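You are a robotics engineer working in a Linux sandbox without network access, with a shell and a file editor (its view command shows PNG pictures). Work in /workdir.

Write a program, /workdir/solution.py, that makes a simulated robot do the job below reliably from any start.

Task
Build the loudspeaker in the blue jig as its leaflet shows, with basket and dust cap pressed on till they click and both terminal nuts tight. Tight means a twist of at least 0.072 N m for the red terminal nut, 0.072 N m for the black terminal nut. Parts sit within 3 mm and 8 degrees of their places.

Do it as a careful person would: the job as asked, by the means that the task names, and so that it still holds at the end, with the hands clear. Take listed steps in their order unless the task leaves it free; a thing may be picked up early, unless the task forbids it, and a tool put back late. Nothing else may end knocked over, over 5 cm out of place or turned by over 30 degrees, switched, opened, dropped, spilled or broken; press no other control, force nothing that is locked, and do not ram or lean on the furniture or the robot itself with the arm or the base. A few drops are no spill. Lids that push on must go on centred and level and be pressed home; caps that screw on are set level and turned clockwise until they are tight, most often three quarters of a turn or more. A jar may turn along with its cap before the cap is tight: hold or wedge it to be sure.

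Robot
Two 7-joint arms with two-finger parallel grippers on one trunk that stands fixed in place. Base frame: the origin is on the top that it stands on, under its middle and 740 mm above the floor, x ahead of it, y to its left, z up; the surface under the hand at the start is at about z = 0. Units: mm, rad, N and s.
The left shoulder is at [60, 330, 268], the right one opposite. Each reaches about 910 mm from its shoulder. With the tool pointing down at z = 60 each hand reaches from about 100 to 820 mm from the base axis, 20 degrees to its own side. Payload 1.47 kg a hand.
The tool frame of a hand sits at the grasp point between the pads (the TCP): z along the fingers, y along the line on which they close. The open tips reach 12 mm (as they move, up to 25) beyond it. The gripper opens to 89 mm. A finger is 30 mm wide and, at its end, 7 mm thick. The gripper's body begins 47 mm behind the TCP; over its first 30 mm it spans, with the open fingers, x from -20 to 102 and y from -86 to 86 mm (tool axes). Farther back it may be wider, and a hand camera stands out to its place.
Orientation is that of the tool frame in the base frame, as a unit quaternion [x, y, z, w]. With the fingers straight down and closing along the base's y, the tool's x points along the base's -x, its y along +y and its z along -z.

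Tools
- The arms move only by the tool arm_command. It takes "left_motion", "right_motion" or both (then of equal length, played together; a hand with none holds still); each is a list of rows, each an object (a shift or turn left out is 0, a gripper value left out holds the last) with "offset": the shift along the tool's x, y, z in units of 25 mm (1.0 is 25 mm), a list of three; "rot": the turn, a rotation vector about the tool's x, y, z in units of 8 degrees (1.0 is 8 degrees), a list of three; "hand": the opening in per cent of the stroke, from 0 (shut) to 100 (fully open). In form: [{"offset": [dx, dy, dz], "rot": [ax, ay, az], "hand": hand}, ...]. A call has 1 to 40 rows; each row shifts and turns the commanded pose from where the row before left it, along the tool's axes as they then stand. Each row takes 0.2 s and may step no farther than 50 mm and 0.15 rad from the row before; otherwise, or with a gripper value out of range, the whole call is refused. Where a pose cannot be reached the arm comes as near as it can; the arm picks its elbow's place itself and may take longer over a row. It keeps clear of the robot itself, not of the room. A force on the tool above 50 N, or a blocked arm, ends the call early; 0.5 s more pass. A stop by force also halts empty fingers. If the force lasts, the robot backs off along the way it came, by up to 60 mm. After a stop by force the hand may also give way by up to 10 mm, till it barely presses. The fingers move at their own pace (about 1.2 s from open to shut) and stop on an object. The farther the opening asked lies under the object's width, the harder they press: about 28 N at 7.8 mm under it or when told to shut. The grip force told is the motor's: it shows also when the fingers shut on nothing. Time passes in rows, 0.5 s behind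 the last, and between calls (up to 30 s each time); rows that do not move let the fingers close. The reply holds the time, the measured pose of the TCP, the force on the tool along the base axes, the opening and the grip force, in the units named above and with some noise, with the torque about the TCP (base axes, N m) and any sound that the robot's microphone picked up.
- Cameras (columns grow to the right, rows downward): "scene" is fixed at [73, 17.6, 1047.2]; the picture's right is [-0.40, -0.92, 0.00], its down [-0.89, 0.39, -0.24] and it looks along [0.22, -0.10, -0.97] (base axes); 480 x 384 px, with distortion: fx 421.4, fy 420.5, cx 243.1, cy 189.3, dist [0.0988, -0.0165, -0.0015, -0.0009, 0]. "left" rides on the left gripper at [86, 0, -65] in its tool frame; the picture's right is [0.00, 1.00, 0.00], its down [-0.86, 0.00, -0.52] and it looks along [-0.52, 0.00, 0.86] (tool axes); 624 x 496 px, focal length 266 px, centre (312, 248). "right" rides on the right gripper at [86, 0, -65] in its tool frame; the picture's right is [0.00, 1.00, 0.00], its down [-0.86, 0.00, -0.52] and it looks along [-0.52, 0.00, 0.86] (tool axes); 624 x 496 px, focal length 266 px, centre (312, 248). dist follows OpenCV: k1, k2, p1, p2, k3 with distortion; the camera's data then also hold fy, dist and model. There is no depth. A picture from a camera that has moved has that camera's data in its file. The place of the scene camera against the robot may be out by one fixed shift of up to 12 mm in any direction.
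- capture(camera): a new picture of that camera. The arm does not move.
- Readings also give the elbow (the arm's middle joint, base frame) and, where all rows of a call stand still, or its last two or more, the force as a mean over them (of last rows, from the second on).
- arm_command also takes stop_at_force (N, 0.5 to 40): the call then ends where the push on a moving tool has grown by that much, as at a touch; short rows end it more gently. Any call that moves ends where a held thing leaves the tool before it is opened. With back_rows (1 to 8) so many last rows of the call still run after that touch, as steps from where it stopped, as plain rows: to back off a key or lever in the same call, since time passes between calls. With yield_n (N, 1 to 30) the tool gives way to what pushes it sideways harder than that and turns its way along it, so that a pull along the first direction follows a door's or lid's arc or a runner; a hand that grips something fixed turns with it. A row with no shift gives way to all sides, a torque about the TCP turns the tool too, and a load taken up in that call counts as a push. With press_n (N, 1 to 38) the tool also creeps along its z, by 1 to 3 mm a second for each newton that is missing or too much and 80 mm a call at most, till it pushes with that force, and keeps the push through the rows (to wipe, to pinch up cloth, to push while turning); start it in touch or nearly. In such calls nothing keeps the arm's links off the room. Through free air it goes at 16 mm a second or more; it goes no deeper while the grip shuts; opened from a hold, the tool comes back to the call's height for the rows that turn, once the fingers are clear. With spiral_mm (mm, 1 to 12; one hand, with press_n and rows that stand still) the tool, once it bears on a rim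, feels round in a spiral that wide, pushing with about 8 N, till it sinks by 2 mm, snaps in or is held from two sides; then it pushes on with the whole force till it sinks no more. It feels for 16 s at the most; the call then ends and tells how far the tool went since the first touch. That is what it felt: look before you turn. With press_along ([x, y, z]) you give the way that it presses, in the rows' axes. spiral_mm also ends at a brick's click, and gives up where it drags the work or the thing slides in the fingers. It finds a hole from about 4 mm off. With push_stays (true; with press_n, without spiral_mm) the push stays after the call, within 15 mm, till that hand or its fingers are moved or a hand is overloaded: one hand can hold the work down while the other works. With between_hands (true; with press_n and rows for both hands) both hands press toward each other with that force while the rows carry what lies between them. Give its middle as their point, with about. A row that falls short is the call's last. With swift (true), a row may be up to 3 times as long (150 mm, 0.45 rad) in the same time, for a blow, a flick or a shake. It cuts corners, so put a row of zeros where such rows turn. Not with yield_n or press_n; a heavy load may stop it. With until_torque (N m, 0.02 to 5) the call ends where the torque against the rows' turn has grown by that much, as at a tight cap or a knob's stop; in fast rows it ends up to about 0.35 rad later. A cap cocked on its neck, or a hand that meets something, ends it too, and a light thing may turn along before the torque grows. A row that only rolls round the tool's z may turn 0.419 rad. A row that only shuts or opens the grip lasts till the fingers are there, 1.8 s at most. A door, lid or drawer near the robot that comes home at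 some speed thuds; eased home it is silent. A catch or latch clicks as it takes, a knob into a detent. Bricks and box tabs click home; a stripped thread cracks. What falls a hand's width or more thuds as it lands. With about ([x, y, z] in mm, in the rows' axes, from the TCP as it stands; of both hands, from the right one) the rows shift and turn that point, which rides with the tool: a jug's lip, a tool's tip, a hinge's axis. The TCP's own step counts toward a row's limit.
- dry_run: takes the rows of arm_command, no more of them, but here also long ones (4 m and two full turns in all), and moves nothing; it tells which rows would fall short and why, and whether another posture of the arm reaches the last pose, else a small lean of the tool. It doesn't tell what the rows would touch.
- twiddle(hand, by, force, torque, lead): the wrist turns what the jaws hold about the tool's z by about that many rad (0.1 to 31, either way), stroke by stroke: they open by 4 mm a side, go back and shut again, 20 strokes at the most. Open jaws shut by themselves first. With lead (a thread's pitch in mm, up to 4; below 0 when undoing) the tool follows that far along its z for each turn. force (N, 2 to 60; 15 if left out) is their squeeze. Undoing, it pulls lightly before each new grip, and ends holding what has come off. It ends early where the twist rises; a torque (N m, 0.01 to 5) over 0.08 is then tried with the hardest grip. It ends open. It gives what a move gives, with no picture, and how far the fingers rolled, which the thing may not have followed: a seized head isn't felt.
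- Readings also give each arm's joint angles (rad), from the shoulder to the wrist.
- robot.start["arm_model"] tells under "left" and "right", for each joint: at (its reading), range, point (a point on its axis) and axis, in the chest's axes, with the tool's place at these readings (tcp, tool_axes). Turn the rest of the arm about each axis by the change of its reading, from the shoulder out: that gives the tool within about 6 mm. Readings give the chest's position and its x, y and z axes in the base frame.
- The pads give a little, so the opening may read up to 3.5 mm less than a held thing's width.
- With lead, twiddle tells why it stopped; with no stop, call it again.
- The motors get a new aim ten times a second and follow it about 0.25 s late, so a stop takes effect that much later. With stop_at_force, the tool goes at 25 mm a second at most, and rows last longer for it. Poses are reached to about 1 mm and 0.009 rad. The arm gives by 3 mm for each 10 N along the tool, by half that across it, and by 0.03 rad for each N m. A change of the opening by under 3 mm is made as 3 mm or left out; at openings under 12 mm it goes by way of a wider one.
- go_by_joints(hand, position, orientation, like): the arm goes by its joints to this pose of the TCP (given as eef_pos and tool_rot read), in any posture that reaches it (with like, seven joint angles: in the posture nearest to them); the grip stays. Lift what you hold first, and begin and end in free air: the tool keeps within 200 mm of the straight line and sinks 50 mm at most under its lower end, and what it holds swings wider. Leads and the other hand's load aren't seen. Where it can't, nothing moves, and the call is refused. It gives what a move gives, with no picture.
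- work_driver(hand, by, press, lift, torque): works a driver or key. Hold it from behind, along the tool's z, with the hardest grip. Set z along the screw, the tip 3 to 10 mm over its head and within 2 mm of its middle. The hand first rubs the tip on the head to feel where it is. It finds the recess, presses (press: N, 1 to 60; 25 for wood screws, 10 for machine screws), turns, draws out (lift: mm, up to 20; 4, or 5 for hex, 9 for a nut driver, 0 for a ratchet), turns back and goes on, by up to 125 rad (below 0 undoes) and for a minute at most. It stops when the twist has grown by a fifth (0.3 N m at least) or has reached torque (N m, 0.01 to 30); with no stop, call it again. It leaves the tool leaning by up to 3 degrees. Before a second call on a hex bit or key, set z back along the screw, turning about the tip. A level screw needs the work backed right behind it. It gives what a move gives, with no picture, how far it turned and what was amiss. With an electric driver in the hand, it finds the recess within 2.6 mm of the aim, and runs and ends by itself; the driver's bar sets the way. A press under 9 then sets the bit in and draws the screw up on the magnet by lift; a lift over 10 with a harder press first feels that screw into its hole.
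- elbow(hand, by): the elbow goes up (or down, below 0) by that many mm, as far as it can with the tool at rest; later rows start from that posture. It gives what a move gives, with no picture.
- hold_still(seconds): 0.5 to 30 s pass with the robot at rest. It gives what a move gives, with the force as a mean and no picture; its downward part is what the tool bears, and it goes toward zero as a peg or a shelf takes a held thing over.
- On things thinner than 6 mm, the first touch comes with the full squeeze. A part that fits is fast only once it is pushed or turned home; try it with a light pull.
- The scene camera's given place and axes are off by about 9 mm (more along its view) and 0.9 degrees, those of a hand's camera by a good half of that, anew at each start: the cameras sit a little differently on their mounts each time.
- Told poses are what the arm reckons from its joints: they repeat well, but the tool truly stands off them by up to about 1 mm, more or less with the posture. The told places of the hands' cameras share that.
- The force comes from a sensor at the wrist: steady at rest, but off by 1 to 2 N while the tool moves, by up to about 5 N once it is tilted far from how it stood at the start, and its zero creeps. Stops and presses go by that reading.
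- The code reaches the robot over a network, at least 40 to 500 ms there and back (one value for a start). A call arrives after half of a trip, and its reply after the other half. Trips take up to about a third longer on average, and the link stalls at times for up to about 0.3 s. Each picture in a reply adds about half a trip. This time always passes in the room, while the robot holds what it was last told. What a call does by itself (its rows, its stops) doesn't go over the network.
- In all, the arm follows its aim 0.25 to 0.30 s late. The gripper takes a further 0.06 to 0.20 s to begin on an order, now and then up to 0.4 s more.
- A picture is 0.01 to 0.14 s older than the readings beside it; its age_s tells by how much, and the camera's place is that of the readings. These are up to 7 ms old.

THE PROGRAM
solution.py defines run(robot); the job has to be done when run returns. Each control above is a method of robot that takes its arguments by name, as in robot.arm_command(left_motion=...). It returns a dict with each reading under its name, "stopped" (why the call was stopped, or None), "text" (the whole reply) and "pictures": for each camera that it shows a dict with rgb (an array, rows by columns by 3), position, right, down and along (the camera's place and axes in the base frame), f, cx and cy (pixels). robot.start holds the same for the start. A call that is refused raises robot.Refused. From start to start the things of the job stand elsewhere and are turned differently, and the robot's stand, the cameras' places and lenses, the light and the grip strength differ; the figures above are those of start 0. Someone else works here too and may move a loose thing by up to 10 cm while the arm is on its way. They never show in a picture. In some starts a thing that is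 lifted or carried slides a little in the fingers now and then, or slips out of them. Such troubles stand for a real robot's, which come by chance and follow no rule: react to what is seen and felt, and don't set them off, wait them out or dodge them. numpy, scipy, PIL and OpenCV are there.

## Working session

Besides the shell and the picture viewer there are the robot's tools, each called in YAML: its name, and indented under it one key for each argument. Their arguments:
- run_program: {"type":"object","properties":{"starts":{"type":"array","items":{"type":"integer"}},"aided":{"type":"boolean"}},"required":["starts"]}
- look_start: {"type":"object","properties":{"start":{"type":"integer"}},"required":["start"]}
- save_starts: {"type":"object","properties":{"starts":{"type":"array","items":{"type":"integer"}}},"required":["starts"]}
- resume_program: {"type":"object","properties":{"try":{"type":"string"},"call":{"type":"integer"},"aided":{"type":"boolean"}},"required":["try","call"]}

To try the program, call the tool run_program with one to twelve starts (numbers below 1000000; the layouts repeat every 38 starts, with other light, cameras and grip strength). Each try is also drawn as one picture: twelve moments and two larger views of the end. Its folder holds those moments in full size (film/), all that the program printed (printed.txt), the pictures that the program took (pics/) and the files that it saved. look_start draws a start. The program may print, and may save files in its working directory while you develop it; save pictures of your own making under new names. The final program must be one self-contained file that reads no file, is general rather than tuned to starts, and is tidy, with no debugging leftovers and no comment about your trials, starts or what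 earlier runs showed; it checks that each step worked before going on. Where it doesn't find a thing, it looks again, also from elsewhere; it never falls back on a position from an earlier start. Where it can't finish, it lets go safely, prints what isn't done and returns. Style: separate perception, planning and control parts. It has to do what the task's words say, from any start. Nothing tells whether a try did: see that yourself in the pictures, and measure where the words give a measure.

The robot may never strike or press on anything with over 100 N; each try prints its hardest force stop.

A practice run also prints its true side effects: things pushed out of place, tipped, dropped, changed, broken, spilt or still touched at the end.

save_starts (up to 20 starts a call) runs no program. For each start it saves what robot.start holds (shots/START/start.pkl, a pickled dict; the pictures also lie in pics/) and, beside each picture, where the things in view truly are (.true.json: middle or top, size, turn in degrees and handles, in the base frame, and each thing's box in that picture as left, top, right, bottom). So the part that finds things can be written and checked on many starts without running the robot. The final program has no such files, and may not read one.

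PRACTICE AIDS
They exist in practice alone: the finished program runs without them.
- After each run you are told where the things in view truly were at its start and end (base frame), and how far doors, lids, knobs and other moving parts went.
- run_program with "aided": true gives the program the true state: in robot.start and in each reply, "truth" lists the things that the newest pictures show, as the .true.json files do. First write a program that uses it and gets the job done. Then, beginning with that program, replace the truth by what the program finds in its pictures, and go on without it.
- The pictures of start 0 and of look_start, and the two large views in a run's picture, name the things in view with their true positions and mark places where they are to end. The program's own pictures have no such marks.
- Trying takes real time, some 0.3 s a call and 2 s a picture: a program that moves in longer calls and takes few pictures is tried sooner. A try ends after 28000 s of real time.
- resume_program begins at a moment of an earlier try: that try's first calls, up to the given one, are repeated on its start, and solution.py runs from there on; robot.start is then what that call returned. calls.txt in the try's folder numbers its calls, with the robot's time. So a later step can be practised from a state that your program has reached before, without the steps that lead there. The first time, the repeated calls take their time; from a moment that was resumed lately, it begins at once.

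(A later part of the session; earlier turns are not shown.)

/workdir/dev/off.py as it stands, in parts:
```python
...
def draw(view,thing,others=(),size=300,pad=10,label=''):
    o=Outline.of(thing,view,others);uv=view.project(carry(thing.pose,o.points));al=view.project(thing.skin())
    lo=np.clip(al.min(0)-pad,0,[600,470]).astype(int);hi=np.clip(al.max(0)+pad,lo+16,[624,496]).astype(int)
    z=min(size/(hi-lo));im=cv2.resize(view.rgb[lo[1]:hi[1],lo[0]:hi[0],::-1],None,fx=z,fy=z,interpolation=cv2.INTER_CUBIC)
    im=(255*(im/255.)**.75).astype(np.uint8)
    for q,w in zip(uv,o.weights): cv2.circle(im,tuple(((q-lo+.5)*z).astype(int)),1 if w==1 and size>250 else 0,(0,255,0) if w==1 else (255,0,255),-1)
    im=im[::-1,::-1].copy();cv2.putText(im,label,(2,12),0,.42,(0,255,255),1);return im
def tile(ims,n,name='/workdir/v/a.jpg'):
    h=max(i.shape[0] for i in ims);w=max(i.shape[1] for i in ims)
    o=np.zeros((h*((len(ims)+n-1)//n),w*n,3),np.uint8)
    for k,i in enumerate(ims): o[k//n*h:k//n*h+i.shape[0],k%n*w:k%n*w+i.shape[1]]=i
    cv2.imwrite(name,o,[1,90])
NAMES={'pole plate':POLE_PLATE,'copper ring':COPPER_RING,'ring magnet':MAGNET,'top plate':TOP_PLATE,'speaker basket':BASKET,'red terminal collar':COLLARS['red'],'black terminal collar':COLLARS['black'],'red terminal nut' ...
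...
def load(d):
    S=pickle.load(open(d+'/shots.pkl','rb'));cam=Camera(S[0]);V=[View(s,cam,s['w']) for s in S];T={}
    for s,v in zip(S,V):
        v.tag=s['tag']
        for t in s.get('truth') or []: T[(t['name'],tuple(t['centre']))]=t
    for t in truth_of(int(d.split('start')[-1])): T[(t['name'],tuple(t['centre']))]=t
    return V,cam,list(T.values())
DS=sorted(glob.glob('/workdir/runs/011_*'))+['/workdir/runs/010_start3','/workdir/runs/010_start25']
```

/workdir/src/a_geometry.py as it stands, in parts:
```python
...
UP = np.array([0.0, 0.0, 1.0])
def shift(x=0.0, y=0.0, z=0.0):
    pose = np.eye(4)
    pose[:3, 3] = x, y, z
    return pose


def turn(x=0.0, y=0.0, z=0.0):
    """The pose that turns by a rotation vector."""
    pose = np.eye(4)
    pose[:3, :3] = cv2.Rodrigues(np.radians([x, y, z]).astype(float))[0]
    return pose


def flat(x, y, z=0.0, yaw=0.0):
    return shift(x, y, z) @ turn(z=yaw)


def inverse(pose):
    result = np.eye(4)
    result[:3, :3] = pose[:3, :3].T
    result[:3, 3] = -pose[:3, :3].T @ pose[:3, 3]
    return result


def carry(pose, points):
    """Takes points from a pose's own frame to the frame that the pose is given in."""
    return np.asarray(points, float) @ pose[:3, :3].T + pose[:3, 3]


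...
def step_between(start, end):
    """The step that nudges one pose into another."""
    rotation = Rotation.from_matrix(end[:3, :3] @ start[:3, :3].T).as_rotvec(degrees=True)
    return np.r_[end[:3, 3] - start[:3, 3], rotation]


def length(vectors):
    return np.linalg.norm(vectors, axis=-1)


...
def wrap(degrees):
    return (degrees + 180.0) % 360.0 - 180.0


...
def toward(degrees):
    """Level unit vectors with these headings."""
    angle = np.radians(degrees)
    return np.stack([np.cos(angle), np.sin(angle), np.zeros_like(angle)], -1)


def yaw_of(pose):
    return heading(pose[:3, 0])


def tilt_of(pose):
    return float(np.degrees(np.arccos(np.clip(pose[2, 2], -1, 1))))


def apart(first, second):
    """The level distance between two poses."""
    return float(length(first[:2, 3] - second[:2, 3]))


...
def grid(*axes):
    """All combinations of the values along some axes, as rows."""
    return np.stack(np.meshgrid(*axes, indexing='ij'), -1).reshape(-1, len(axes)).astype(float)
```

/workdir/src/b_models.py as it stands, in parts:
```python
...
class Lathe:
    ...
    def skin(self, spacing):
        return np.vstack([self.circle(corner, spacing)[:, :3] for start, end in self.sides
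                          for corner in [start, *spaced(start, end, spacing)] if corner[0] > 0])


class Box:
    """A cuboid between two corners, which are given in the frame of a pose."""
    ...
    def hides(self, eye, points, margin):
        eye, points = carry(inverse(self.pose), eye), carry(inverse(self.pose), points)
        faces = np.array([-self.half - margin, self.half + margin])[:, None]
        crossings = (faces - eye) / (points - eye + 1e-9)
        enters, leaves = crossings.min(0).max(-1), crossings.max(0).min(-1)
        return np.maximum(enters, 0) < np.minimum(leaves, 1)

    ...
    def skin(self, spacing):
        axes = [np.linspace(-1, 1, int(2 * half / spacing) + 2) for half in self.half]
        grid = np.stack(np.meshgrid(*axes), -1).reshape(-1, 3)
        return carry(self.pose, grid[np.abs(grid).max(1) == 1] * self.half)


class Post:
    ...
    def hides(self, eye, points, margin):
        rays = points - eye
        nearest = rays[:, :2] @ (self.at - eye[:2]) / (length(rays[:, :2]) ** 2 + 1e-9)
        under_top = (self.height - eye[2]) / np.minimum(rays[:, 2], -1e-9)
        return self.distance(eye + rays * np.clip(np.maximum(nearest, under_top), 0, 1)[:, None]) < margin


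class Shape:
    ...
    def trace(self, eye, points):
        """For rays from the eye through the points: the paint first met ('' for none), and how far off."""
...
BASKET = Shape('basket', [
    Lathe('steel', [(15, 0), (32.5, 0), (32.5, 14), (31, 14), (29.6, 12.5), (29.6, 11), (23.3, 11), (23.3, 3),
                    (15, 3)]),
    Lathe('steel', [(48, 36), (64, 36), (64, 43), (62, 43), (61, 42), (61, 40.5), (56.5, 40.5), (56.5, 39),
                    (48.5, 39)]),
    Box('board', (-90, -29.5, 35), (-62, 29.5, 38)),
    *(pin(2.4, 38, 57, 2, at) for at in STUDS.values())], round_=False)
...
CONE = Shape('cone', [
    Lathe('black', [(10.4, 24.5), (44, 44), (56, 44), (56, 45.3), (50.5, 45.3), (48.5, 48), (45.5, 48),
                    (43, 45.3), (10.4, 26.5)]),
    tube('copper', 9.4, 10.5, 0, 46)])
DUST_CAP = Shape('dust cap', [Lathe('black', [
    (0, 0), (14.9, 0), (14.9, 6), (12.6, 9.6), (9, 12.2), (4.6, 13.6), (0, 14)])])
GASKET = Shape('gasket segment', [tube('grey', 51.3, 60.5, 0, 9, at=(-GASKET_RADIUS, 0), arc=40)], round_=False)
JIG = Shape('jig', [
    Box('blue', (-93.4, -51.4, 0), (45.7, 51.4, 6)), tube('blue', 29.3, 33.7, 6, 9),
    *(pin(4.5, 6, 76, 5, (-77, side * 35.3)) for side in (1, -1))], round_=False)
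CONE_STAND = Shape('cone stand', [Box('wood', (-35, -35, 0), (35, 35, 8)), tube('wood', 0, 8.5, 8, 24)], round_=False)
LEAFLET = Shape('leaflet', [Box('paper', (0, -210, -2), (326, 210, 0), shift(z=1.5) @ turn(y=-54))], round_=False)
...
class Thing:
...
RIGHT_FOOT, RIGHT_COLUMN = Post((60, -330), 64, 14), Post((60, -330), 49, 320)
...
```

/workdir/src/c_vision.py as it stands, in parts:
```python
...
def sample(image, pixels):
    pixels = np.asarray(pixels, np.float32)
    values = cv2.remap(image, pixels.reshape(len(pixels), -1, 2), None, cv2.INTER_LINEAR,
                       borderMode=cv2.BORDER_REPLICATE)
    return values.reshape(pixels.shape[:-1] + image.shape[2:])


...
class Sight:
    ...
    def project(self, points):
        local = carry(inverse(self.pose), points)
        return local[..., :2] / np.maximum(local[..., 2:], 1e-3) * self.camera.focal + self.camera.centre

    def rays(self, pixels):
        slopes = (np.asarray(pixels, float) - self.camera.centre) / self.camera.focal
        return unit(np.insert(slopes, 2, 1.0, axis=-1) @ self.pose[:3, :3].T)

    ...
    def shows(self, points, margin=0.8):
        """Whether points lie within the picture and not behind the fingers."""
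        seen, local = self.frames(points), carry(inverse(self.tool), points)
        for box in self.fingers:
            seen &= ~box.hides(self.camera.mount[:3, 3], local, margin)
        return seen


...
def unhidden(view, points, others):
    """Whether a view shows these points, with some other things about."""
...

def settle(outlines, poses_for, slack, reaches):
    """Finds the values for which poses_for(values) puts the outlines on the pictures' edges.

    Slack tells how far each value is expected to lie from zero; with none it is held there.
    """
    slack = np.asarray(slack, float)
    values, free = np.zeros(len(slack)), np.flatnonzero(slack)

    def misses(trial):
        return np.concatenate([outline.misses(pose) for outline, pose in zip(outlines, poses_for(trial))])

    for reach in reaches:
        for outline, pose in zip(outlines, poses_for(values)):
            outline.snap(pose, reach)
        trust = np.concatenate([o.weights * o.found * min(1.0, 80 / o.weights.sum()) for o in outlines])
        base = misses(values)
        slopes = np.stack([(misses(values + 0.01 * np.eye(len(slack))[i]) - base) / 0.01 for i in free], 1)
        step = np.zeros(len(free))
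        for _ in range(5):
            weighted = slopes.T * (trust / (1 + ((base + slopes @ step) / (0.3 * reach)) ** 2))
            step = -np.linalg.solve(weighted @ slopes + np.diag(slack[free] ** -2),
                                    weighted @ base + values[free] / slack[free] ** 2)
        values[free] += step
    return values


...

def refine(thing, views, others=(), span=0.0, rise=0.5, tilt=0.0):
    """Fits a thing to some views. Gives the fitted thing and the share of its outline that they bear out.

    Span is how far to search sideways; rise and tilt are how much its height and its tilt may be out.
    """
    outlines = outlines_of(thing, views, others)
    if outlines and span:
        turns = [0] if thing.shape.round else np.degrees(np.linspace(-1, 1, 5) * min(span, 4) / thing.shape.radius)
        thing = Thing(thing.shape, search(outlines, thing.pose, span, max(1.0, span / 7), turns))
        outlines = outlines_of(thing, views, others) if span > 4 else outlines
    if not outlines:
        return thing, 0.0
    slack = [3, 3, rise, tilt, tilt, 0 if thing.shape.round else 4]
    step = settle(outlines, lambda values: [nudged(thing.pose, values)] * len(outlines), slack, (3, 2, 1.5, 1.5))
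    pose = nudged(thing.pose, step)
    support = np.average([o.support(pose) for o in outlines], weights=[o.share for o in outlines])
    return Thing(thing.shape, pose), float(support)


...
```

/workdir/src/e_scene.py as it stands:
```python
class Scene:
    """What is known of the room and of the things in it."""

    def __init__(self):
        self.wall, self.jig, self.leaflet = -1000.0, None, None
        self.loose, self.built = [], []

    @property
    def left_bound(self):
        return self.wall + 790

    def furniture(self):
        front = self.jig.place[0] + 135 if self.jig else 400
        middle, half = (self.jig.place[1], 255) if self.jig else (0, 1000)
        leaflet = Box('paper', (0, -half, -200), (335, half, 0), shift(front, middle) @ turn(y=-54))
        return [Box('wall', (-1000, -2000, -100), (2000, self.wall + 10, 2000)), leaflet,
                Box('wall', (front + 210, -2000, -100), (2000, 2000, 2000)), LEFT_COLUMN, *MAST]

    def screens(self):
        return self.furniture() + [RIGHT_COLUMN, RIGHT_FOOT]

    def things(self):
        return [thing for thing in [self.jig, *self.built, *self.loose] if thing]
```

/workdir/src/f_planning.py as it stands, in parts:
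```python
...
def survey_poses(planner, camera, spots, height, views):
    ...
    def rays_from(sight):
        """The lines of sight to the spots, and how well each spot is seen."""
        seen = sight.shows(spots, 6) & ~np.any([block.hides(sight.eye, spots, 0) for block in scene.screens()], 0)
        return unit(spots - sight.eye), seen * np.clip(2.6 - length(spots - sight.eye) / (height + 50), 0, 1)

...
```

```bash
cd /workdir && sed -i "s/Box('board'/Box('wood'/" src/b_models.py && cat > src/d_finding.py <<'E'
# ======================================================================================
# Perception: finding things by their paints and outlines
# ======================================================================================

# For each paint: the least and the most that it is bluer, greener and brighter than the table.
PAINTS = {
    'table': ((-0.04, -0.03, -0.6), (0.04, 0.03, 0.3)),
    'wall': ((0.2, -0.1, -2.0), (0.45, 0.1, 2.0)),
    'paper': ((0.1, -0.05, -0.4), (0.2, 0.02, 0.8)),
    'black': ((0.08, -0.08, -3.0), (0.32, 0.02, -0.46)),
    'grey': ((0.09, -0.04, -0.55), (0.18, 0.02, 0.06)),
    'steel': ((0.17, -0.06, -0.35), (0.38, 0.02, 0.9)),
    'blue': ((0.46, -0.05, -0.6), (0.8, 0.06, 0.3)),
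    'red': ((-2.0, -2.0, -1.2), (-0.35, -0.22, 0.2)),
    'copper': ((-1.4, -0.12, -1.3), (-0.25, 0.1, 0.2)),
    'amber': ((-2.0, 0.12, -1.2), (-0.55, 0.4, 0.2)),
    'brass': ((-0.5, 0.08, -0.6), (-0.05, 0.24, 0.7)),
    'wood': ((-0.5, -0.03, -0.6), (-0.2, 0.1, 0.2)),
}


def likeness(tints, paint):
    low, high = np.float32(PAINTS[paint])
    beyond = (tints - np.clip(tints, low, high)) * np.float32([28, 28, 9])
    return np.exp(-np.einsum('...i,...i', beyond, beyond))


def paint_match(thing, views, others=()):
    """The share of a thing's surface that has the right paint in the views."""
    points, matches = thing.shape.skin[::len(thing.shape.skin) // 90 + 1], []
    for view in views:
        seen = points[unhidden(view, carry(thing.pose, points), others)]
        if len(seen):
            paints = thing.shape.trace(carry(inverse(thing.pose), view.eye), seen)[0]
            tints = sample(view.tints, view.project(carry(thing.pose, seen)))
            matches += [likeness(tints[paints == paint], paint) for paint in set(paints) - {''}]
    return float(np.concatenate(matches).mean()) if matches else 0.0


class Chart:
    """Some views, laid over each other as seen from above."""

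    CELL, COARSE = 1.5, 4

    def __init__(self, views, scene, low, high, hiders):
        self.low, counts = np.array(low, float), np.ceil(np.subtract(high, low) / self.CELL / self.COARSE).astype(int)
        self.size = tuple(counts * self.COARSE)
        spots = np.insert(self.low + (grid(*map(range, counts)) + 0.4) * self.CELL * self.COARSE, 2, 7.0, axis=1)
        self.views, self.weights = views, []
        for view in views:
            seen = scene.in_sight(view, spots)
            seen[seen] = unhidden(view, spots[seen], hiders)
            weight = seen * np.minimum(300 / length(spots - view.eye), 1) ** 4
            self.weights.append(cv2.resize(np.float32(weight).reshape(counts).T, self.size))

    def painted(self, paint, level):
        """How surely each cell, at some height, has a paint."""
        corners = grid([0, self.size[0]], [0, self.size[1]])
        total = 0
        for view, weight in zip(self.views, self.weights):
            if weight.any():
                frame = (inverse(view.pose) @ shift(*self.low, level))[:3, [0, 1, 3]] * [self.CELL, self.CELL, 1]
                frame[:2] = frame[:2] * view.camera.focal + np.outer(view.camera.centre, frame[2])
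                total += weight * cv2.warpPerspective(likeness(view.tints, paint), frame, self.size,
                                                      flags=cv2.WARP_INVERSE_MAP | cv2.INTER_LINEAR)
        return total / (sum(self.weights) + np.float32(0.05))

    def candidates(self, shape, count):
        """The upright poses at which the chart looks most like a shape."""
        steps = np.arange(-int(shape.radius / self.CELL) - 5, int(shape.radius / self.CELL) + 6) * self.CELL
        paints, depths = (values.reshape(len(steps), -1).T for values in shape.trace(1e5 * UP, grid(steps, steps, [0])))
        level, layers = 1e5 - np.median(depths[paints != '']), []
        for paint in [paint for paint in set(shape.skin_paints) if (paints == paint).sum() > 0.1 * (paints != '').sum()]:
            inside = paints == paint
            around = ndimage.binary_dilation(inside, iterations=5) & ~inside
            layers.append((self.painted(paint, level), np.float32(inside / inside.sum() - around / around.sum())))
        yaws = [0] if shape.round else range(0, 360, 9)
        spins = [cv2.getRotationMatrix2D((len(steps) // 2,) * 2, -yaw, 1) for yaw in yaws]
        scores = np.array([np.mean([cv2.filter2D(layer, -1, cv2.warpAffine(pattern, spin, pattern.shape),
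                                                 borderType=cv2.BORDER_CONSTANT)
                                    for layer, pattern in layers], 0) for spin in spins])
        return [Thing(shape, flat(*place, 0, yaws[scores[:, row, column].argmax()]))
                for place, row, column in self.peaks(scores.max(0), 0.15)[:count]]

    def peaks(self, scores, least):
        cells = np.argwhere((scores >= ndimage.maximum_filter(scores, 15)) & (scores > least))
        return [(self.low + self.CELL * cell[::-1], *cell) for cell in sorted(cells, key=lambda cell: -scores[tuple(cell)])]


def best_views(thing, views, scene, others, count):
    """The nearest views that show a fair part of a thing."""
    points = thing.skin()[::len(thing.shape.skin) // 16]
    views = sorted(views, key=lambda view: length(view.eye - thing.middle))
    shown = (view for view in views if scene.in_sight(view, points).mean() > 0.6
             and unhidden(view, points, others).mean() > 0.5)
    return list(itertools.islice(shown, count))


E
sed -i '/corners = grid(\[0, self.size/d' src/d_finding.py
python - <<'E'
p='/workdir/src/e_scene.py';s=open(p).read()
s=s.replace('''    def screens(self):
        return self.furniture() + [RIGHT_COLUMN, RIGHT_FOOT]
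''','''    def in_sight(self, sight, points):
        """Whether neither the fingers, nor the room, nor the robot's base hide some points."""
        seen = sight.shows(points, 2)
        for block in self.furniture() + [RIGHT_COLUMN, RIGHT_FOOT]:
            seen[seen] = ~block.hides(sight.eye, points[seen], 0)
        return seen
''').replace('self.wall + 10','self.wall')
s=s.replace('''        leaflet = Box('paper', (0, -half, -200), (335, half, 0), shift(front, middle) @ turn(y=-54))
''','''        pose = shift(front, middle)
        if self.leaflet:
            pose, half, front = self.leaflet.pose, 213, self.leaflet.place[0]
        leaflet = Box('paper', (-2, -half, -200), (328, half, 3), pose @ turn(y=-54))
''')
open(p,'w').write(s)
p='/workdir/src/f_planning.py';s=open(p).read()
s=s.replace("sight.shows(spots, 6) & ~np.any([block.hides(sight.eye, spots, 0) for block in scene.screens()], 0)","scene.in_sight(sight, spots)")
open(p,'w').write(s)
p='/workdir/src/c_vision.py';s=open(p).read()
s=s.replace("seen &= ~box.hides(self.camera.mount[:3, 3], local, margin)","seen[seen] = ~box.hides(self.camera.mount[:3, 3], local[seen], margin)")
open(p,'w').write(s)
E
cat >> dev/off.py <<'E'
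def loadc(d):
    V,cam,T=load(d);sc=Scene();cam.mount,jp=pickle.load(open('/workdir/dev/cal.pkl','rb'))[d];sc.jig=Thing(JIG,jp);sc.wall=jp[1,3]-360
    th=[x for x in map(true_thing,T) if x];return V,cam,th,sc
E
cat > dev/t7.py <<'E'
exec(open('/workdir/dev/off.py').read())
from collections import defaultdict
G=defaultdict(list);B=defaultdict(list)
for d in DS:
    V,cam,th,sc=loadc(d);sc.leaflet=[x for x in th if x.shape is LEAFLET][0];t=time.time()
    big=[x for x in th if x.shape in (CONE,BASKET) and not x.tilt]+[sc.jig]
    C0=Chart(V,sc,(-45,sc.wall),(750,sc.left_bound),[]);C=Chart(V,sc,(-45,sc.wall),(750,sc.left_bound),big[:-1]);t1=time.time()-t
    for sh in list(NAMES.values())[:-1]+[JIG]:
        tr=[x for x in th+[sc.jig] if x.shape is sh and not getattr(x,'tilt',0)];got=set();isbig=sh in (CONE,BASKET,JIG)
        for i,c in enumerate((C0 if isbig else C).candidates(sh,10 if sh is GASKET else 5)):
            o=[] if isbig else big;vs=best_views(c,V,sc,o,4);x,q=refine(c,vs,o,span=4);m=paint_match(x,vs,o)
            hit=[y for y in tr if apart(x.pose,y.pose)<5 and (sh.round or sh is CONE_STAND or abs(wrap(yaw_of(x.pose)-yaw_of(y.pose)))<6)]
            if hit: got.add(hit[0]);G[sh].append((q,m,i))
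            else:
                n=min(th+[sc.jig],key=lambda y:apart(x.pose,y.pose));B[sh].append((round(q*m,2),round(q,2),round(m,2),n.shape.name,round(apart(x.pose,n.pose))))
        for y in set(tr)-got: print('  MISS',sh,y.place)
    print(d[-8:],round(t1,1),round(time.time()-t,1))
for sh in G: a=np.array(G[sh]);print(sh,'q',np.percentile(a[:,0],[0,50]),'m',np.percentile(a[:,1],[0,50]),'rank',a[:,2].max(),sorted(B[sh])[::-1][:3])
E
python dev/t7.py
```

```text
  MISS red collar [ 373. -376.    0.]
1_start0 1.2 9.3
_start14 1.3 9.8
_start18 1.4 9.7
_start24 1.1 9.2Traceback (most recent call last):
  File "/workdir/dev/t7.py", line 5, in <module>
    V,cam,th,sc=loadc(d);sc.leaflet=[x for x in th if x.shape is LEAFLET][0];t=time.time()
                                    ~~~~~~~~~~~~~~~~~~~~~~~~~~~~~~~~~~~~~^^^
IndexError: list index out of range
```

```bash
cd /workdir && sed -i 's/sc.leaflet=\[x for x in th if x.shape is LEAFLET\]\[0\]/sc.leaflet=([x for x in th if x.shape is LEAFLET]+[Thing(LEAFLET,sc.jig.pose@shift(158))])[0]/' dev/t7.py && python dev/t7.py
```

```text
  MISS red collar [ 373. -376.    0.]
1_start0 1.2 9.6
_start14 1.4 9.8
_start18 1.3 9.4
_start24 1.0 8.6
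_start26 1.3 9.2
_start33 1.2 9.2
1_start5 1.2 9.3
_start66 1.2 9.1
  MISS dust cap [ 196. -252.    0.]
_start69 1.3 9.2
0_start3 1.1 8.9
_start25 1.2 9.4
pole plate q [0.71 0.91] m [0.76 0.89] rank 0.0 [(0.28, 0.32, 0.89, 'spider', 230), (0.21, 0.3, 0.7, 'gasket segment', 201), (0.21, 0.25, 0.83, 'cone', 266)]
copper ring q [0.78 0.9 ] m [0.81 0.98] rank 0.0 [(0.33, 0.51, 0.65, 'cone', 3), (0.33, 0.35, 0.96, 'cone stand', 32), (0.33, 0.34, 0.95, 'cone stand', 31)]
ring magnet q [0.95 0.98] m [0.76 0.85] rank 0.0 [(0.29, 0.34, 0.85, 'cone stand', 213), (0.28, 0.3, 0.94, 'black collar', 161), (0.25, 0.37, 0.69, 'gasket segment', 35)]
top plate q [0.9  0.93] m [0.71 0.9 ] rank 0.0 []
basket q [0.82 0.87] m [0.78 0.89] rank 0.0 [(0.13, 0.3, 0.44, 'basket', 23), (0.11, 0.24, 0.44, 'basket', 31), (0.1, 0.29, 0.35, 'basket', 29)]
black collar q [0.86 0.98] m [0.56 0.7 ] rank 0.0 [(0.41, 0.45, 0.9, 'black nut', 5), (0.39, 0.44, 0.89, 'black nut', 6), (0.39, 0.43, 0.89, 'black nut', 3)]
red nut q [0.89 0.96] m [0.87 0.92] rank 0.0 [(0.28, 0.55, 0.51, 'red collar', 3), (0.27, 0.57, 0.48, 'red collar', 4), (0.25, 0.53, 0.48, 'red collar', 2)]
black nut q [0.7  0.94] m [0.44 0.83] rank 1.0 [(0.63, 0.64, 0.99, 'dust cap', 3), (0.55, 0.58, 0.96, 'dust cap', 4), (0.52, 0.52, 1.0, 'dust cap', 2)]
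spider q [0.25 0.93] m [0.16 0.9 ] rank 0.0 []
cone q [0.51 0.95] m [0.83 0.87] rank 0.0 [(0.21, 0.29, 0.73, 'cone', 11), (0.17, 0.3, 0.56, 'cone', 15), (0.15, 0.22, 0.67, 'cone', 266)]
dust cap q [0.94 0.98] m [0.81 0.9 ] rank 0.0 [(0.37, 0.69, 0.54, 'black nut', 2), (0.32, 0.61, 0.52, 'black nut', 1), (0.31, 0.63, 0.49, 'black nut', 1)]
gasket segment q [0.69 0.84] m [0.51 0.76] rank 4.0 [(0.58, 0.73, 0.8, 'ring magnet', 183), (0.57, 0.63, 0.91, 'pole plate', 165), (0.55, 0.77, 0.72, 'ring magnet', 297)]
cone stand q [0.85 0.93] m [0.95 0.96] rank 0.0 [(0.91, 0.95, 0.96, 'red nut', 86), (0.91, 0.94, 0.97, 'gasket segment', 91), (0.86, 0.93, 0.93, 'gasket segment', 100)]
jig q [0.69 0.8 ] m [0.29 0.86] rank 1.0 [(0.49, 0.6, 0.82, 'jig', 48), (0.49, 0.57, 0.85, 'jig', 48), (0.48, 0.57, 0.85, 'jig', 48)]
red collar q [0.88 0.98] m [0.86 0.9 ] rank 0.0 [(0.41, 0.44, 0.94, 'red nut', 3), (0.39, 0.43, 0.9, 'red nut', 4), (0.37, 0.42, 0.87, 'red nut', 4)]
```

```bash
cd /workdir && cat >> src/d_finding.py <<'E'
def paint_search(thing, paint, inside, outside, views, spread):
    """Shifts and turns a thing until the views show a paint at its inside points, and not at its outside points."""
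    points = carry(thing.pose, np.vstack([inside, outside])) - thing.middle
    signs = np.repeat([1.0, -1.0], [len(inside), len(outside)])
    layers = []
    for view in views:
        pixels = grid(*(range(2, size, 4) for size in view.tints.shape[:2]))[:, ::-1]
        seen = np.float32(view.shows(view.eye + 400 * view.rays(pixels), 3)).reshape(-1, view.tints.shape[1] // 4)
        layers.append((likeness(view.tints, paint) - 0.5) * cv2.resize(seen, view.tints.shape[1::-1]))
    random, mean, scatter = np.random.default_rng(0), np.zeros(6), np.diag(np.square(spread, dtype=float))
    for _ in range(14):
        steps = random.multivariate_normal(mean, scatter, 300)
        turns = Rotation.from_rotvec(steps[:, 3:], degrees=True).as_matrix()
        moved = thing.middle + steps[:, None, :3] + points @ np.swapaxes(turns, 1, 2)
        scores = sum(sample(layer, view.project(moved)) @ signs for layer, view in zip(layers, views))
        best = steps[np.argsort(-scores)[:30]]
        mean, scatter = best.mean(0), 0.3 * scatter + 0.8 * np.cov(best.T)
    return Thing(thing.shape, shift(*thing.middle + mean[:3]) @ turn(*mean[3:]) @ shift(*-thing.middle) @ thing.pose)


def examine(thing, views, scene, others, span=4.0, rise=0.5, tilt=0.0):
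    """Fits a thing to the best of some views, and tells how well it matches them, from 0 to 1."""
    views = best_views(thing, views, scene, others, 5)
    thing, support = refine(thing, views, others, span, rise, tilt)
    if tilt:
        thing, support = refine(thing, views, others, 0, rise, tilt)
    return thing, support * min(1.0, paint_match(thing, views, others) / 0.55)


def cone_candidates(chart, scene):
    """The cone is top-heavy, so it may stand or lie tipped."""
    blots = cv2.GaussianBlur(chart.painted('black', 38), (0, 0), 16)
    for place, _, _ in chart.peaks(blots, 0.25)[:2]:
        cone = Thing(CONE, flat(*place))
        views = best_views(cone, chart.views, scene, (), 7)
        if views:
            rim = CONE.skin[length(CONE.skin[:, :2]) > 40]
            yield paint_search(cone, 'black', rim[::7], rim[:0], views, (15, 15, 5, 30, 30, 0))


def find_leaflet(jig, views, scene):
    """The leaflet stands propped up behind the jig."""
    leaflet = Thing(LEAFLET, shift(jig.place[0] + 160, jig.place[1]))
    sheet = grid(range(-45, 260, 18), range(-279, 280, 18), [0])
    depths = np.minimum(sheet[:, 0], 210 - np.abs(sheet[:, 1]))
    inside, outside = (carry(turn(y=-54), sheet[chosen]) for chosen in ((depths > 0) & (depths < 45), depths < 0))
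    outside[:, 2] = np.maximum(outside[:, 2], 0)
    facing = [view for view in views if (view.eye - leaflet.place) @ turn(y=-54)[:3, 2] > 120]
    facing = sorted(facing, key=lambda view: -view.shows(inside).sum())[:6]
    leaflet = paint_search(leaflet, 'paper', inside, outside[::2], facing, (40, 60, 0, 0, 0, 4))
    return refine(leaflet, facing, span=5)


def find_wall(chart):
    """Where the wall meets the table on the right. It runs parallel to the robot's x."""
    seen = sum(chart.weights) > 0.02
    votes = np.sign(np.sum(seen * (chart.painted('wall', 0) - chart.painted('table', 0)), 1))
    return chart.low[1] + chart.CELL * np.cumsum(votes + 1e-3).argmax()


E
cat > dev/t8.py <<'E'
exec(open('/workdir/dev/off.py').read())
ims=[]
for d in DS:
    V,cam,th,sc=loadc(d);t=time.time();w=sc.wall;sc.wall=-2000
    sc.wall=find_wall(Chart(V,sc,(0,-1000),(450,-400),[]));t0=time.time()-t
    sc.leaflet,q=find_leaflet(sc.jig,V[:8],sc);tl=[x for x in th if x.shape is LEAFLET]
    print(d[-8:],'wall',round(sc.wall-w,1),'leaf',round(q,2),step_between(tl[0].pose,sc.leaflet.pose) if tl else '',round(t0,1),round(time.time()-t,1));t=time.time()
    C0=Chart(V,sc,(-45,sc.wall),(750,sc.left_bound),[]);tc=[x for x in th if x.shape is CONE][0]
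    for c in cone_candidates(C0,sc):
        x,q=examine(c,V,sc,[],4,4,6);print('    cone',c.middle,round(tilt_of(c.pose)),x.middle,round(tilt_of(x.pose),1),round(q,2),'true',tc.place[:2],tc.tilt,'low',x.skin()[:,2].min().round(1),round(time.time()-t,1))
E
python dev/t8.py
```

```text
1_start0 wall -0.8 leaf 0.77 [ 3.67  3.41  0.56  0.    0.   -0.44] 0.4 0.7
    cone [ 346.77 -360.11   13.81] 30 [ 343.76 -357.08   13.78] 26.8 0.55 true [ 349. -366.] 0 low -12.3 1.2
    cone [ 654.05 -354.21   -0.22] 76 [ 648.09 -348.25   -0.97] 76.3 0.55 true [ 349. -366.] 0 low -50.6 1.5
_start14 wall 0.5 leaf 0.75 [ 4.27 -1.01  0.08  0.    0.    0.89] 0.6 0.9
    cone [ 365.31 -342.8    24.52] 8 [ 364.14 -343.74   25.32] 6.0 0.62 true [ 365. -342.] 0 low 0.4 1.2
    cone [ 607.48 -625.68   -5.53] 80 [ 607.18 -620.96   -4.65] 81.7 0.42 true [ 365. -342.] 0 low -57.2 1.5
_start18 wall -1.9 leaf 0.8 [2.93 1.58 0.38 0.   0.   0.64] 0.5 0.8
    cone [ 323.78 -390.21   20.74] 4 [ 324.5  -388.62   21.79] 2.8 0.83 true [ 324. -391.] 0 low -2.7 1.2
    cone [ 650.48 -474.23   10.63] 82 [ 644.9  -471.24   15.03] 79.0 0.48 true [ 324. -391.] 0 low -36.1 1.4
_start24 wall -0.9 leaf 0.71 [3.67 1.93 0.47 0.   0.   0.38] 0.3 0.7
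    cone [ 592.52 -430.31    5.98] 82 [ 587.37 -423.05    2.5 ] 83.4 0.48 true [ 372. -473.] 44 low -50.8 0.8
    cone [ 375.98 -474.66   18.42] 47 [ 376.35 -470.78   21.12] 46.4 0.56 true [ 372. -473.] 44 low -5.6 1.4
_start26 wall -0.6 leaf 0.84  0.5 0.8
    cone [ 637.64 -476.64   14.66] 83 [ 632.7  -472.38   15.09] 79.3 0.47 true [ 401. -164.] 45 low -36.2 0.9
    cone [ 401.97 -164.5    21.66] 48 [ 401.54 -163.29   21.35] 47.8 0.55 true [ 401. -164.] 45 low -6.7 1.4
_start33 wall -0.0 leaf 0.77  0.5 0.8
    cone [ 636.14 -458.43   14.16] 76 [ 638.   -452.08   13.81] 74.6 0.27 true [ 370. -293.] 50 low -34.8 0.9
    cone [-57.12 159.1    1.09] 32 [-52.73 160.21   2.93] 31.6 0.25 true [ 370. -293.] 50 low -22.9 1.1
1_start5 wall -0.5 leaf 0.68 [-7.8  -2.52 -0.11  0.    0.    0.2 ] 0.3 0.7
    cone [ 624.75 -331.35    6.68] 72 [ 618.41 -337.03    7.75] 69.2 0.23 true [ 391. -226.] 39 low -37.5 1.0
    cone [ 395.18 -232.14   21.43] 50 [ 396.62 -233.26   21.87] 47.9 0.46 true [ 391. -226.] 39 low -6.2 1.6
_start66 wall -0.8 leaf 0.69  0.3 0.6
    cone [ 258.83 -378.21   15.7 ] 31 [ 260.59 -374.72   16.1 ] 29.7 0.37 true [ 254. -382.] 0 low -9.9 1.1
    cone [ 642.22 -358.86    3.32] 80 [ 637.52 -356.1     2.22] 79.2 0.21 true [ 254. -382.] 0 low -49.0 1.5
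_start69 wall 1.3 leaf 0.71 [ 1.18  2.97  0.32  0.   -0.   -0.01] 0.4 0.7
    cone [ 527.05 -391.86   25.43] 81 [ 522.02 -388.59   24.32] 81.7 0.62 true [ 314. -432.] 0 low -28.2 0.9
0_start3 wall 1.6 leaf 0.84 [-0.17 -0.34  0.49  0.    0.   -0.1 ] 0.4 0.8
    cone [ 163.7  -551.44   20.87] 6 [ 164.03 -551.03   23.69] 0.7 0.96 true [ 166. -551.] 0 low -0.4 1.1
    cone [ 629.74 -599.46    8.87] 77 [ 625.71 -593.34    7.75] 78.9 0.34 true [ 166. -551.] 0 low -43.4 1.4
_start25 wall 0.8 leaf 0.79  0.5 0.8
    cone [ 668.35 -655.11  -10.69] 72 [ 664.23 -652.45   -6.99] 71.8 0.25 true [ 384. -436.] 44 low -54.0 1.0
    cone [ 385.58 -436.88   28.79] 50 [ 387.03 -436.98   29.65] 48.9 0.64 true [ 384. -436.] 44 low 0.6 1.5
```

```bash
cd /workdir && python - <<'E'
p='/workdir/src/d_finding.py';s=open(p).read()
a=s.index('def cone_candidates');b=s.index('def find_leaflet')
s=s[:a]+'''def cone_candidates(chart, scene):
    """The cone is top-heavy, so it may stand or lie tipped."""
    inside, outside = (np.vstack([radius * toward(np.arange(0.0, 360, 15)) + 45 * UP for radius in radii])
                       for radii in ((35, 46, 53), (59, 66)))
    for place, _, _ in chart.peaks(cv2.GaussianBlur(chart.painted('black', 38), (0, 0), 14), 0.2)[:4]:
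        cone = Thing(CONE, flat(*place, 3))
        views = best_views(cone, chart.views, scene, (), 8)
        if views:
            yield paint_search(cone, 'black', inside, outside, views, (15, 15, 0.5, 30, 30, 0))


'''+s[b:]
s=s.replace('''    thing, support = refine(thing, views, others, span, rise, tilt)
    if tilt:
        thing, support = refine(thing, views, others, 0, rise, tilt)
''','''    if tilt:
        thing, span = refine(thing, views, others, span, rise, tilt, (10, 7, 5, 4, 3))[0], 0
    thing, support = refine(thing, views, others, span, rise, tilt)
''')
open(p,'w').write(s)
p='/workdir/src/c_vision.py';s=open(p).read()
s=s.replace("span=0.0, rise=0.5, tilt=0.0):","span=0.0, rise=0.5, tilt=0.0, reaches=(3, 2, 1.5, 1.5)):").replace("slack, (3, 2, 1.5, 1.5))","slack, reaches)")
open(p,'w').write(s)
E
sed -i "s/;print('    cone'/;ims+=[draw(v,x,size=200) for v in best_views(x,V,sc,[],3)] if apart(x.pose,tc.pose)<40 else [];print('    cone'/; s/^    print(d\[-8:\],'wall'.*/    print(d[-8:]);t=time.time()/" dev/t8.py; echo "tile(ims,9)" >> dev/t8.py; python dev/t8.py | awk '{ if ($0 !~ / 0\.[012][0-9]? true/) print }'
```

```text
1_start0
    cone [ 349.92 -366.41   25.47] 0 [ 350.35 -366.29   23.49] 0.2 0.97 true [ 349. -366.] 0 low -0.6 1.3
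    cone [ 682.86 -345.82   26.59] 37 [ 688.99 -340.84   22.56] 36.8 0.31 true [ 349. -366.] 0 low -2.9 1.5
_start14
    cone [ 366.31 -341.67   28.01] 2 [ 366.27 -342.27   29.87] 0.3 0.87 true [ 365. -342.] 0 low 5.8 1.3
    cone [ 563.65 -627.62   28.53] 77 [ 560.03 -623.92   25.46] 78.2 0.5 true [ 365. -342.] 0 low -25.3 1.5
_start18
    cone [ 324.93 -389.37   24.2 ] 1 [ 324.45 -389.91   23.82] 0.0 0.91 true [ 324. -391.] 0 low -0.2 1.3
    cone [ 323.94 -389.61   25.31] 0 [ 324.46 -389.91   23.82] 0.0 0.91 true [ 324. -391.] 0 low -0.2 2.1
_start24
    cone [ 374.04 -475.08   25.13] 44 [ 373.61 -474.46   24.8 ] 44.4 0.85 true [ 372. -473.] 44 low -0.1 1.5
_start26
    cone [ 400.52 -166.3    25.95] 44 [ 400.92 -165.45   24.57] 44.8 0.84 true [ 401. -164.] 45 low -0.7 1.4
_start33
    cone [-52.77 159.99  27.06] 24 [-50.15 163.54  28.32] 21.4 0.35 true [ 370. -293.] 50 low 2.1 1.0
    cone [ 370.14 -294.08   28.01] 50 [ 370.13 -293.52   29.31] 50.0 0.92 true [ 370. -293.] 50 low -0.8 1.6
1_start5
    cone [ 391.22 -228.11   25.4 ] 40 [ 391.91 -227.3    25.23] 39.2 0.88 true [ 391. -226.] 39 low 0.0 1.4
    cone [ 390.8  -228.35   25.36] 40 [ 391.92 -227.3    25.23] 39.2 0.88 true [ 391. -226.] 39 low 0.0 1.9
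_start66
    cone [ 256.88 -383.06   24.23] 0 [ 256.63 -383.32   23.25] 0.5 0.94 true [ 254. -382.] 0 low -0.8 1.2
_start69
0_start3
    cone [ 164.29 -551.36   24.98] 0 [ 164.1  -551.16   23.92] 0.5 0.95 true [ 166. -551.] 0 low -0.2 1.3
    cone [ 164.36 -550.9    25.04] 0 [ 164.1  -551.16   23.92] 0.5 0.95 true [ 166. -551.] 0 low -0.2 1.9
_start25
    cone [ 383.75 -436.76   28.91] 44 [ 383.79 -436.66   30.64] 44.7 0.9 true [ 384. -436.] 44 low 5.5 1.6
    cone [ 383.52 -436.59   28.1 ] 44 [ 383.79 -436.66   30.64] 44.7 0.9 true [ 384. -436.] 44 low 5.5 2.2
```

View /workdir/v/a.jpg

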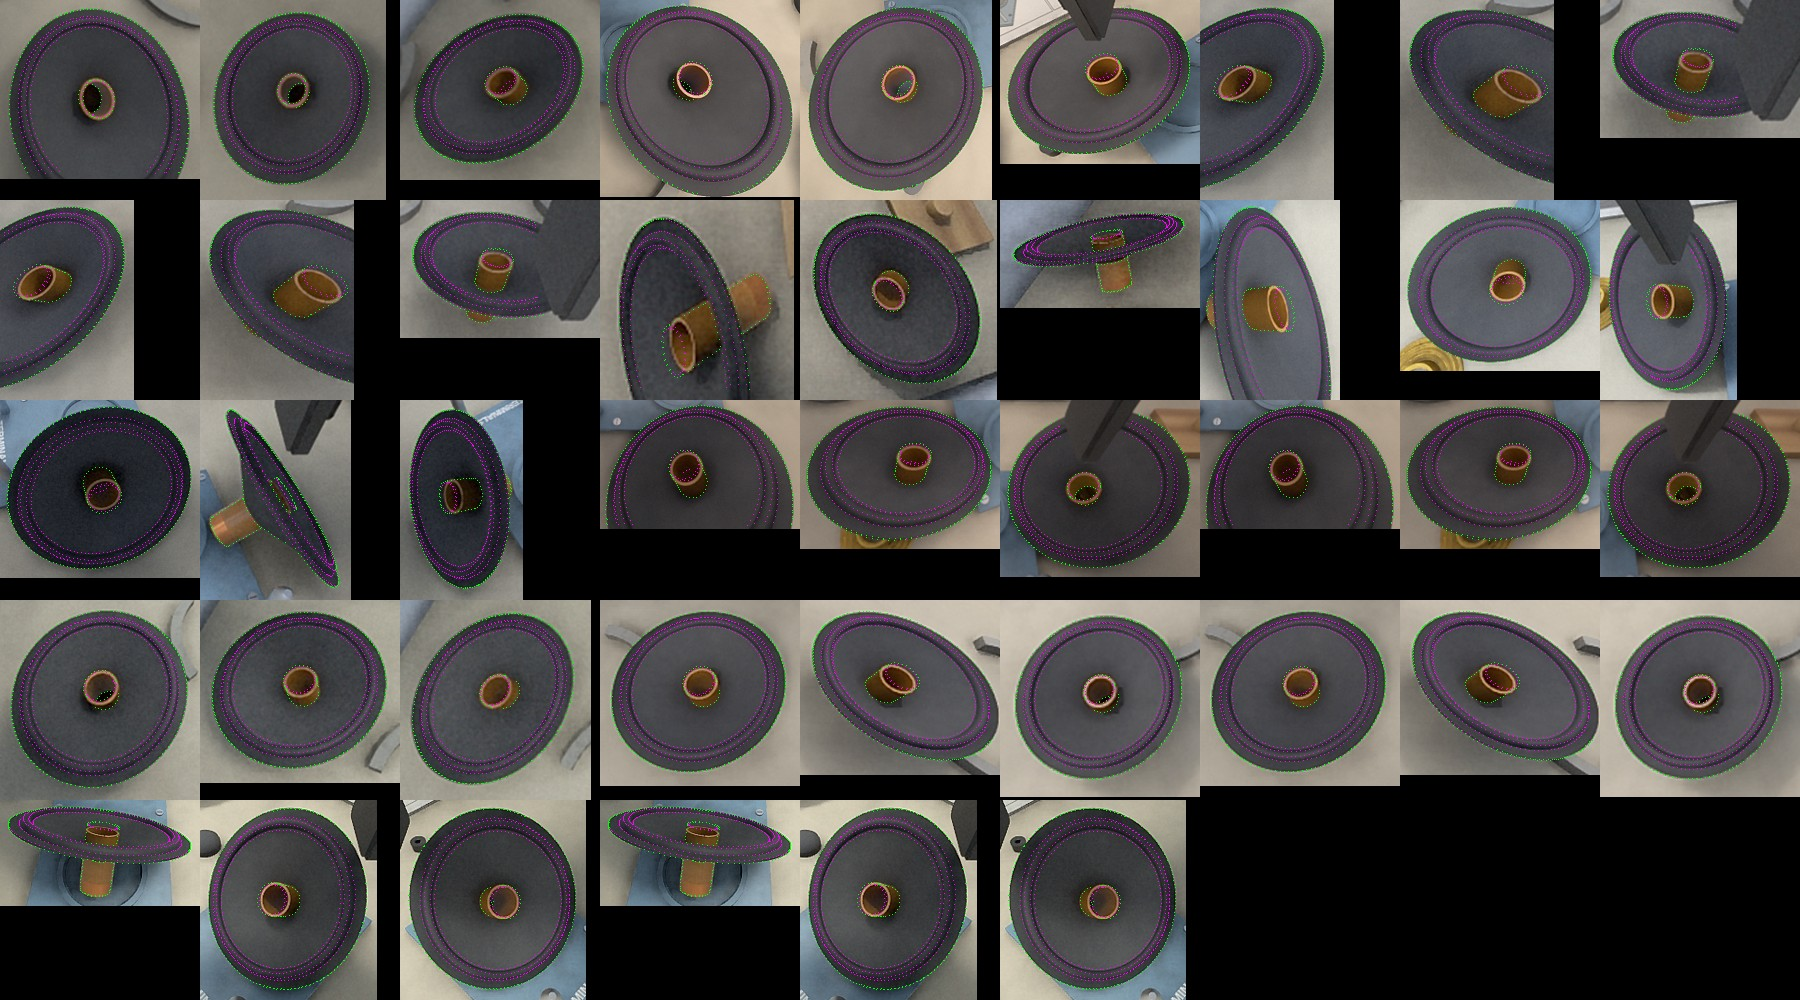

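```bash
cd /workdir && python -c "
exec(open('dev/off.py').read())
V,cam,th,sc=loadc(DS[8]);sc.leaflet,q=find_leaflet(sc.jig,V[:8],sc)
C=Chart(V,sc,(-45,sc.wall),(750,sc.left_bound),[])
ims=[cv2.cvtColor(np.uint8(255*np.clip(a,0,1)),8) for a in (C.painted('black',38),C.painted('black',9),sum(C.weights)/5)]
tile(ims,3)
print(cam.table_hue,[(p.round(),) for p,_,_ in C.peaks(cv2.GaussianBlur(C.painted('black', 38), (0, 0), 14), 0.2)],[c.place for c in C.candidates(DUST_CAP,9)])
"
```

```text
[-0.2   0.04] [(array([ 315., -481.]),), (array([ 576., -395.]),), (array([ 56., -35.]),), (array([213., 163.]),)] [array([ 196.5 , -249.85,    0.  ]), array([  3.  , -69.85,   0.  ]), array([ 43.5 , -35.35,   0.  ]), array([ 484.5 , -372.85,    0.  ]), array([228.  , 186.65,   0.  ]), array([199.5 , 155.15,   0.  ]), array([ 628.5 , -374.35,    0.  ]), array([ 348.  , -480.85,    0.  ]), array([ 282.  , -480.85,    0.  ])]
```

View /workdir/v/a.jpg

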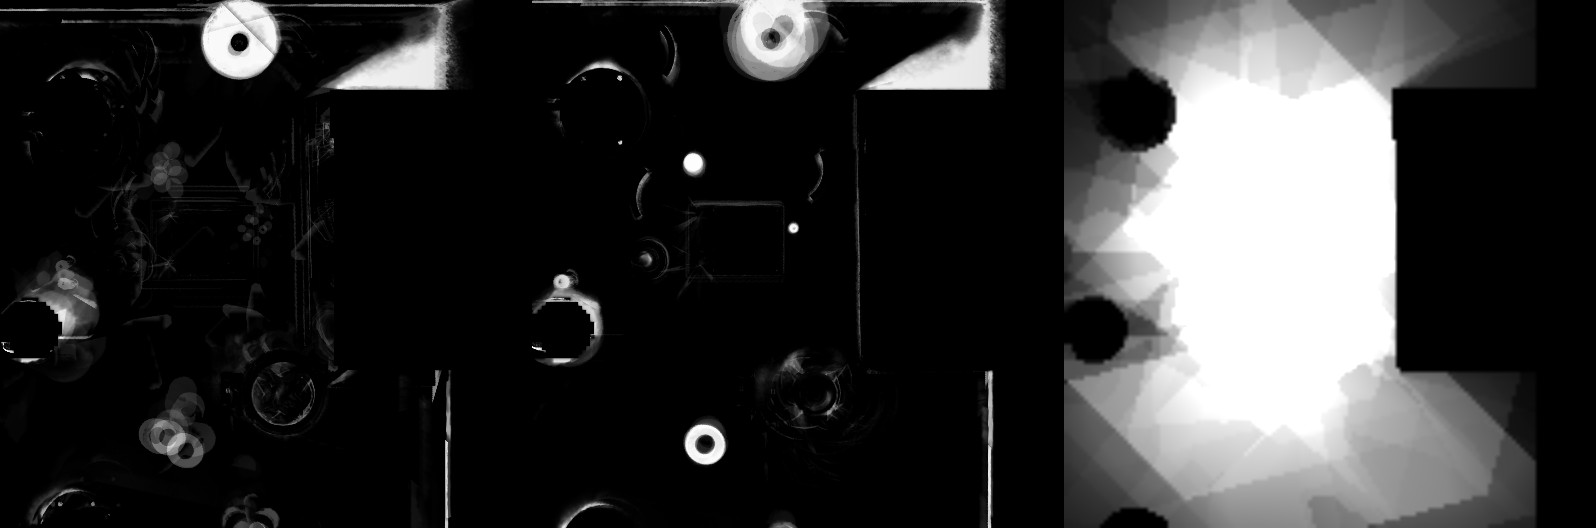

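```bash
cd /workdir && python -c "
exec(open('dev/off.py').read())
ims=[]
for d in DS:
    V,cam,th,sc=loadc(d);sc.leaflet,q=find_leaflet(sc.jig,V[:8],sc)
    P=carry(sc.leaflet.pose,[[130,-240,0],[60,-225,0],[120,-290,0]]);o=[]
    for p in P:
        c=[np.r_[sample(v.tints,v.project(p[None]))[0],sample(v.rgb,v.project(p[None]))[0]] for v in V if sc.in_sight(v,p[None])[0]]
        o.append(np.median(c,0) if c else None)
    print(d[-7:],cam.table_hue,len(c),*o)
    if '66' in d:
        for x in th:
            if x.place[0]>600: ims+=[draw(v,x,size=300,pad=50) for v in best_views(x,V,sc,[],2)]
tile(ims,4)
"
```

```text
_start0 [-0.15  0.03] 5 [ 0.1  -0.01 -0.44 52.   52.   50.  ] [ 0.11 -0.01 -0.5  50.   51.   49.  ] [ 0.05 -0.01 -0.13 85.   84.   77.  ]
start14 [-0.26  0.02] 7 [ 0.12 -0.01 -0.45 73.   68.   63.  ] [ 0.12 -0.01 -0.47 73.   70.   63.  ] [ 0.08 -0.01 -0.17 96.   88.   78.  ]
start18 [-0.1   0.02] 5 [ 0.11 -0.03 -0.43 65.   66.   66.  ] [ 0.1  -0.   -0.48 62.   64.   62.  ] [ 0.06 -0.01 -0.18 87.   86.   83.  ]
start24 [-0.14  0.03] 4 [ 0.12 -0.02 -0.48 63.   61.   62.  ] [ 0.1  -0.01 -0.58 62.   62.   59.  ] [ 0.05 -0.01 -0.19 79.5  77.   73.5 ]
start26 [-0.06  0.02] 6 [ 0.12 -0.03 -0.43 79.   81.   83.  ] [ 0.11 -0.01 -0.51 75.   77.   78.  ] [ 0.05 -0.   -0.18 96.   98.5  95.  ]
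start33 [-0.08  0.02] 5 [ 0.12 -0.01 -0.56 53.5  55.5  56.  ] [ 0.11 -0.01 -0.59 52.   55.   54.5 ] [ 0.03 -0.01 -0.14 86.   85.   83.  ]
_start5 [-0.26  0.01] 5 [ 0.13 -0.02 -0.5  66.   61.   57.  ] [ 0.11 -0.01 -0.54 69.   64.   58.  ] [  0.04  -0.01  -0.06 110.    97.    86.  ]
start66 [-0.12  0.04] 5 [ 0.13 -0.01 -0.52 64.   66.   65.  ] [ 0.12 -0.01 -0.54 64.   66.5  64.5 ] [ 0.03 -0.01 -0.11 87.   87.   78.  ]
start69 [-0.2   0.04] 7 [ 0.12 -0.02 -0.49 52.   51.   47.  ] [ 0.12 -0.01 -0.55 52.   51.   48.  ] [ 0.05 -0.01 -0.19 75.   71.   64.  ]
_start3 [-0.16  0.02] 4 [ 0.11 -0.01 -0.42 83.   80.   76.  ] [ 0.1  -0.   -0.42 83.   82.   77.  ] [  0.04  -0.01  -0.16 104.5   99.    91.5 ]
start25 [-0.18  0.05] 5 [ 0.11 -0.02 -0.46 67.   67.   62.  ] [ 0.11 -0.   -0.52 68.5  70.   63.5 ] [  0.03  -0.    -0.07 107.   105.    92.  ]
```

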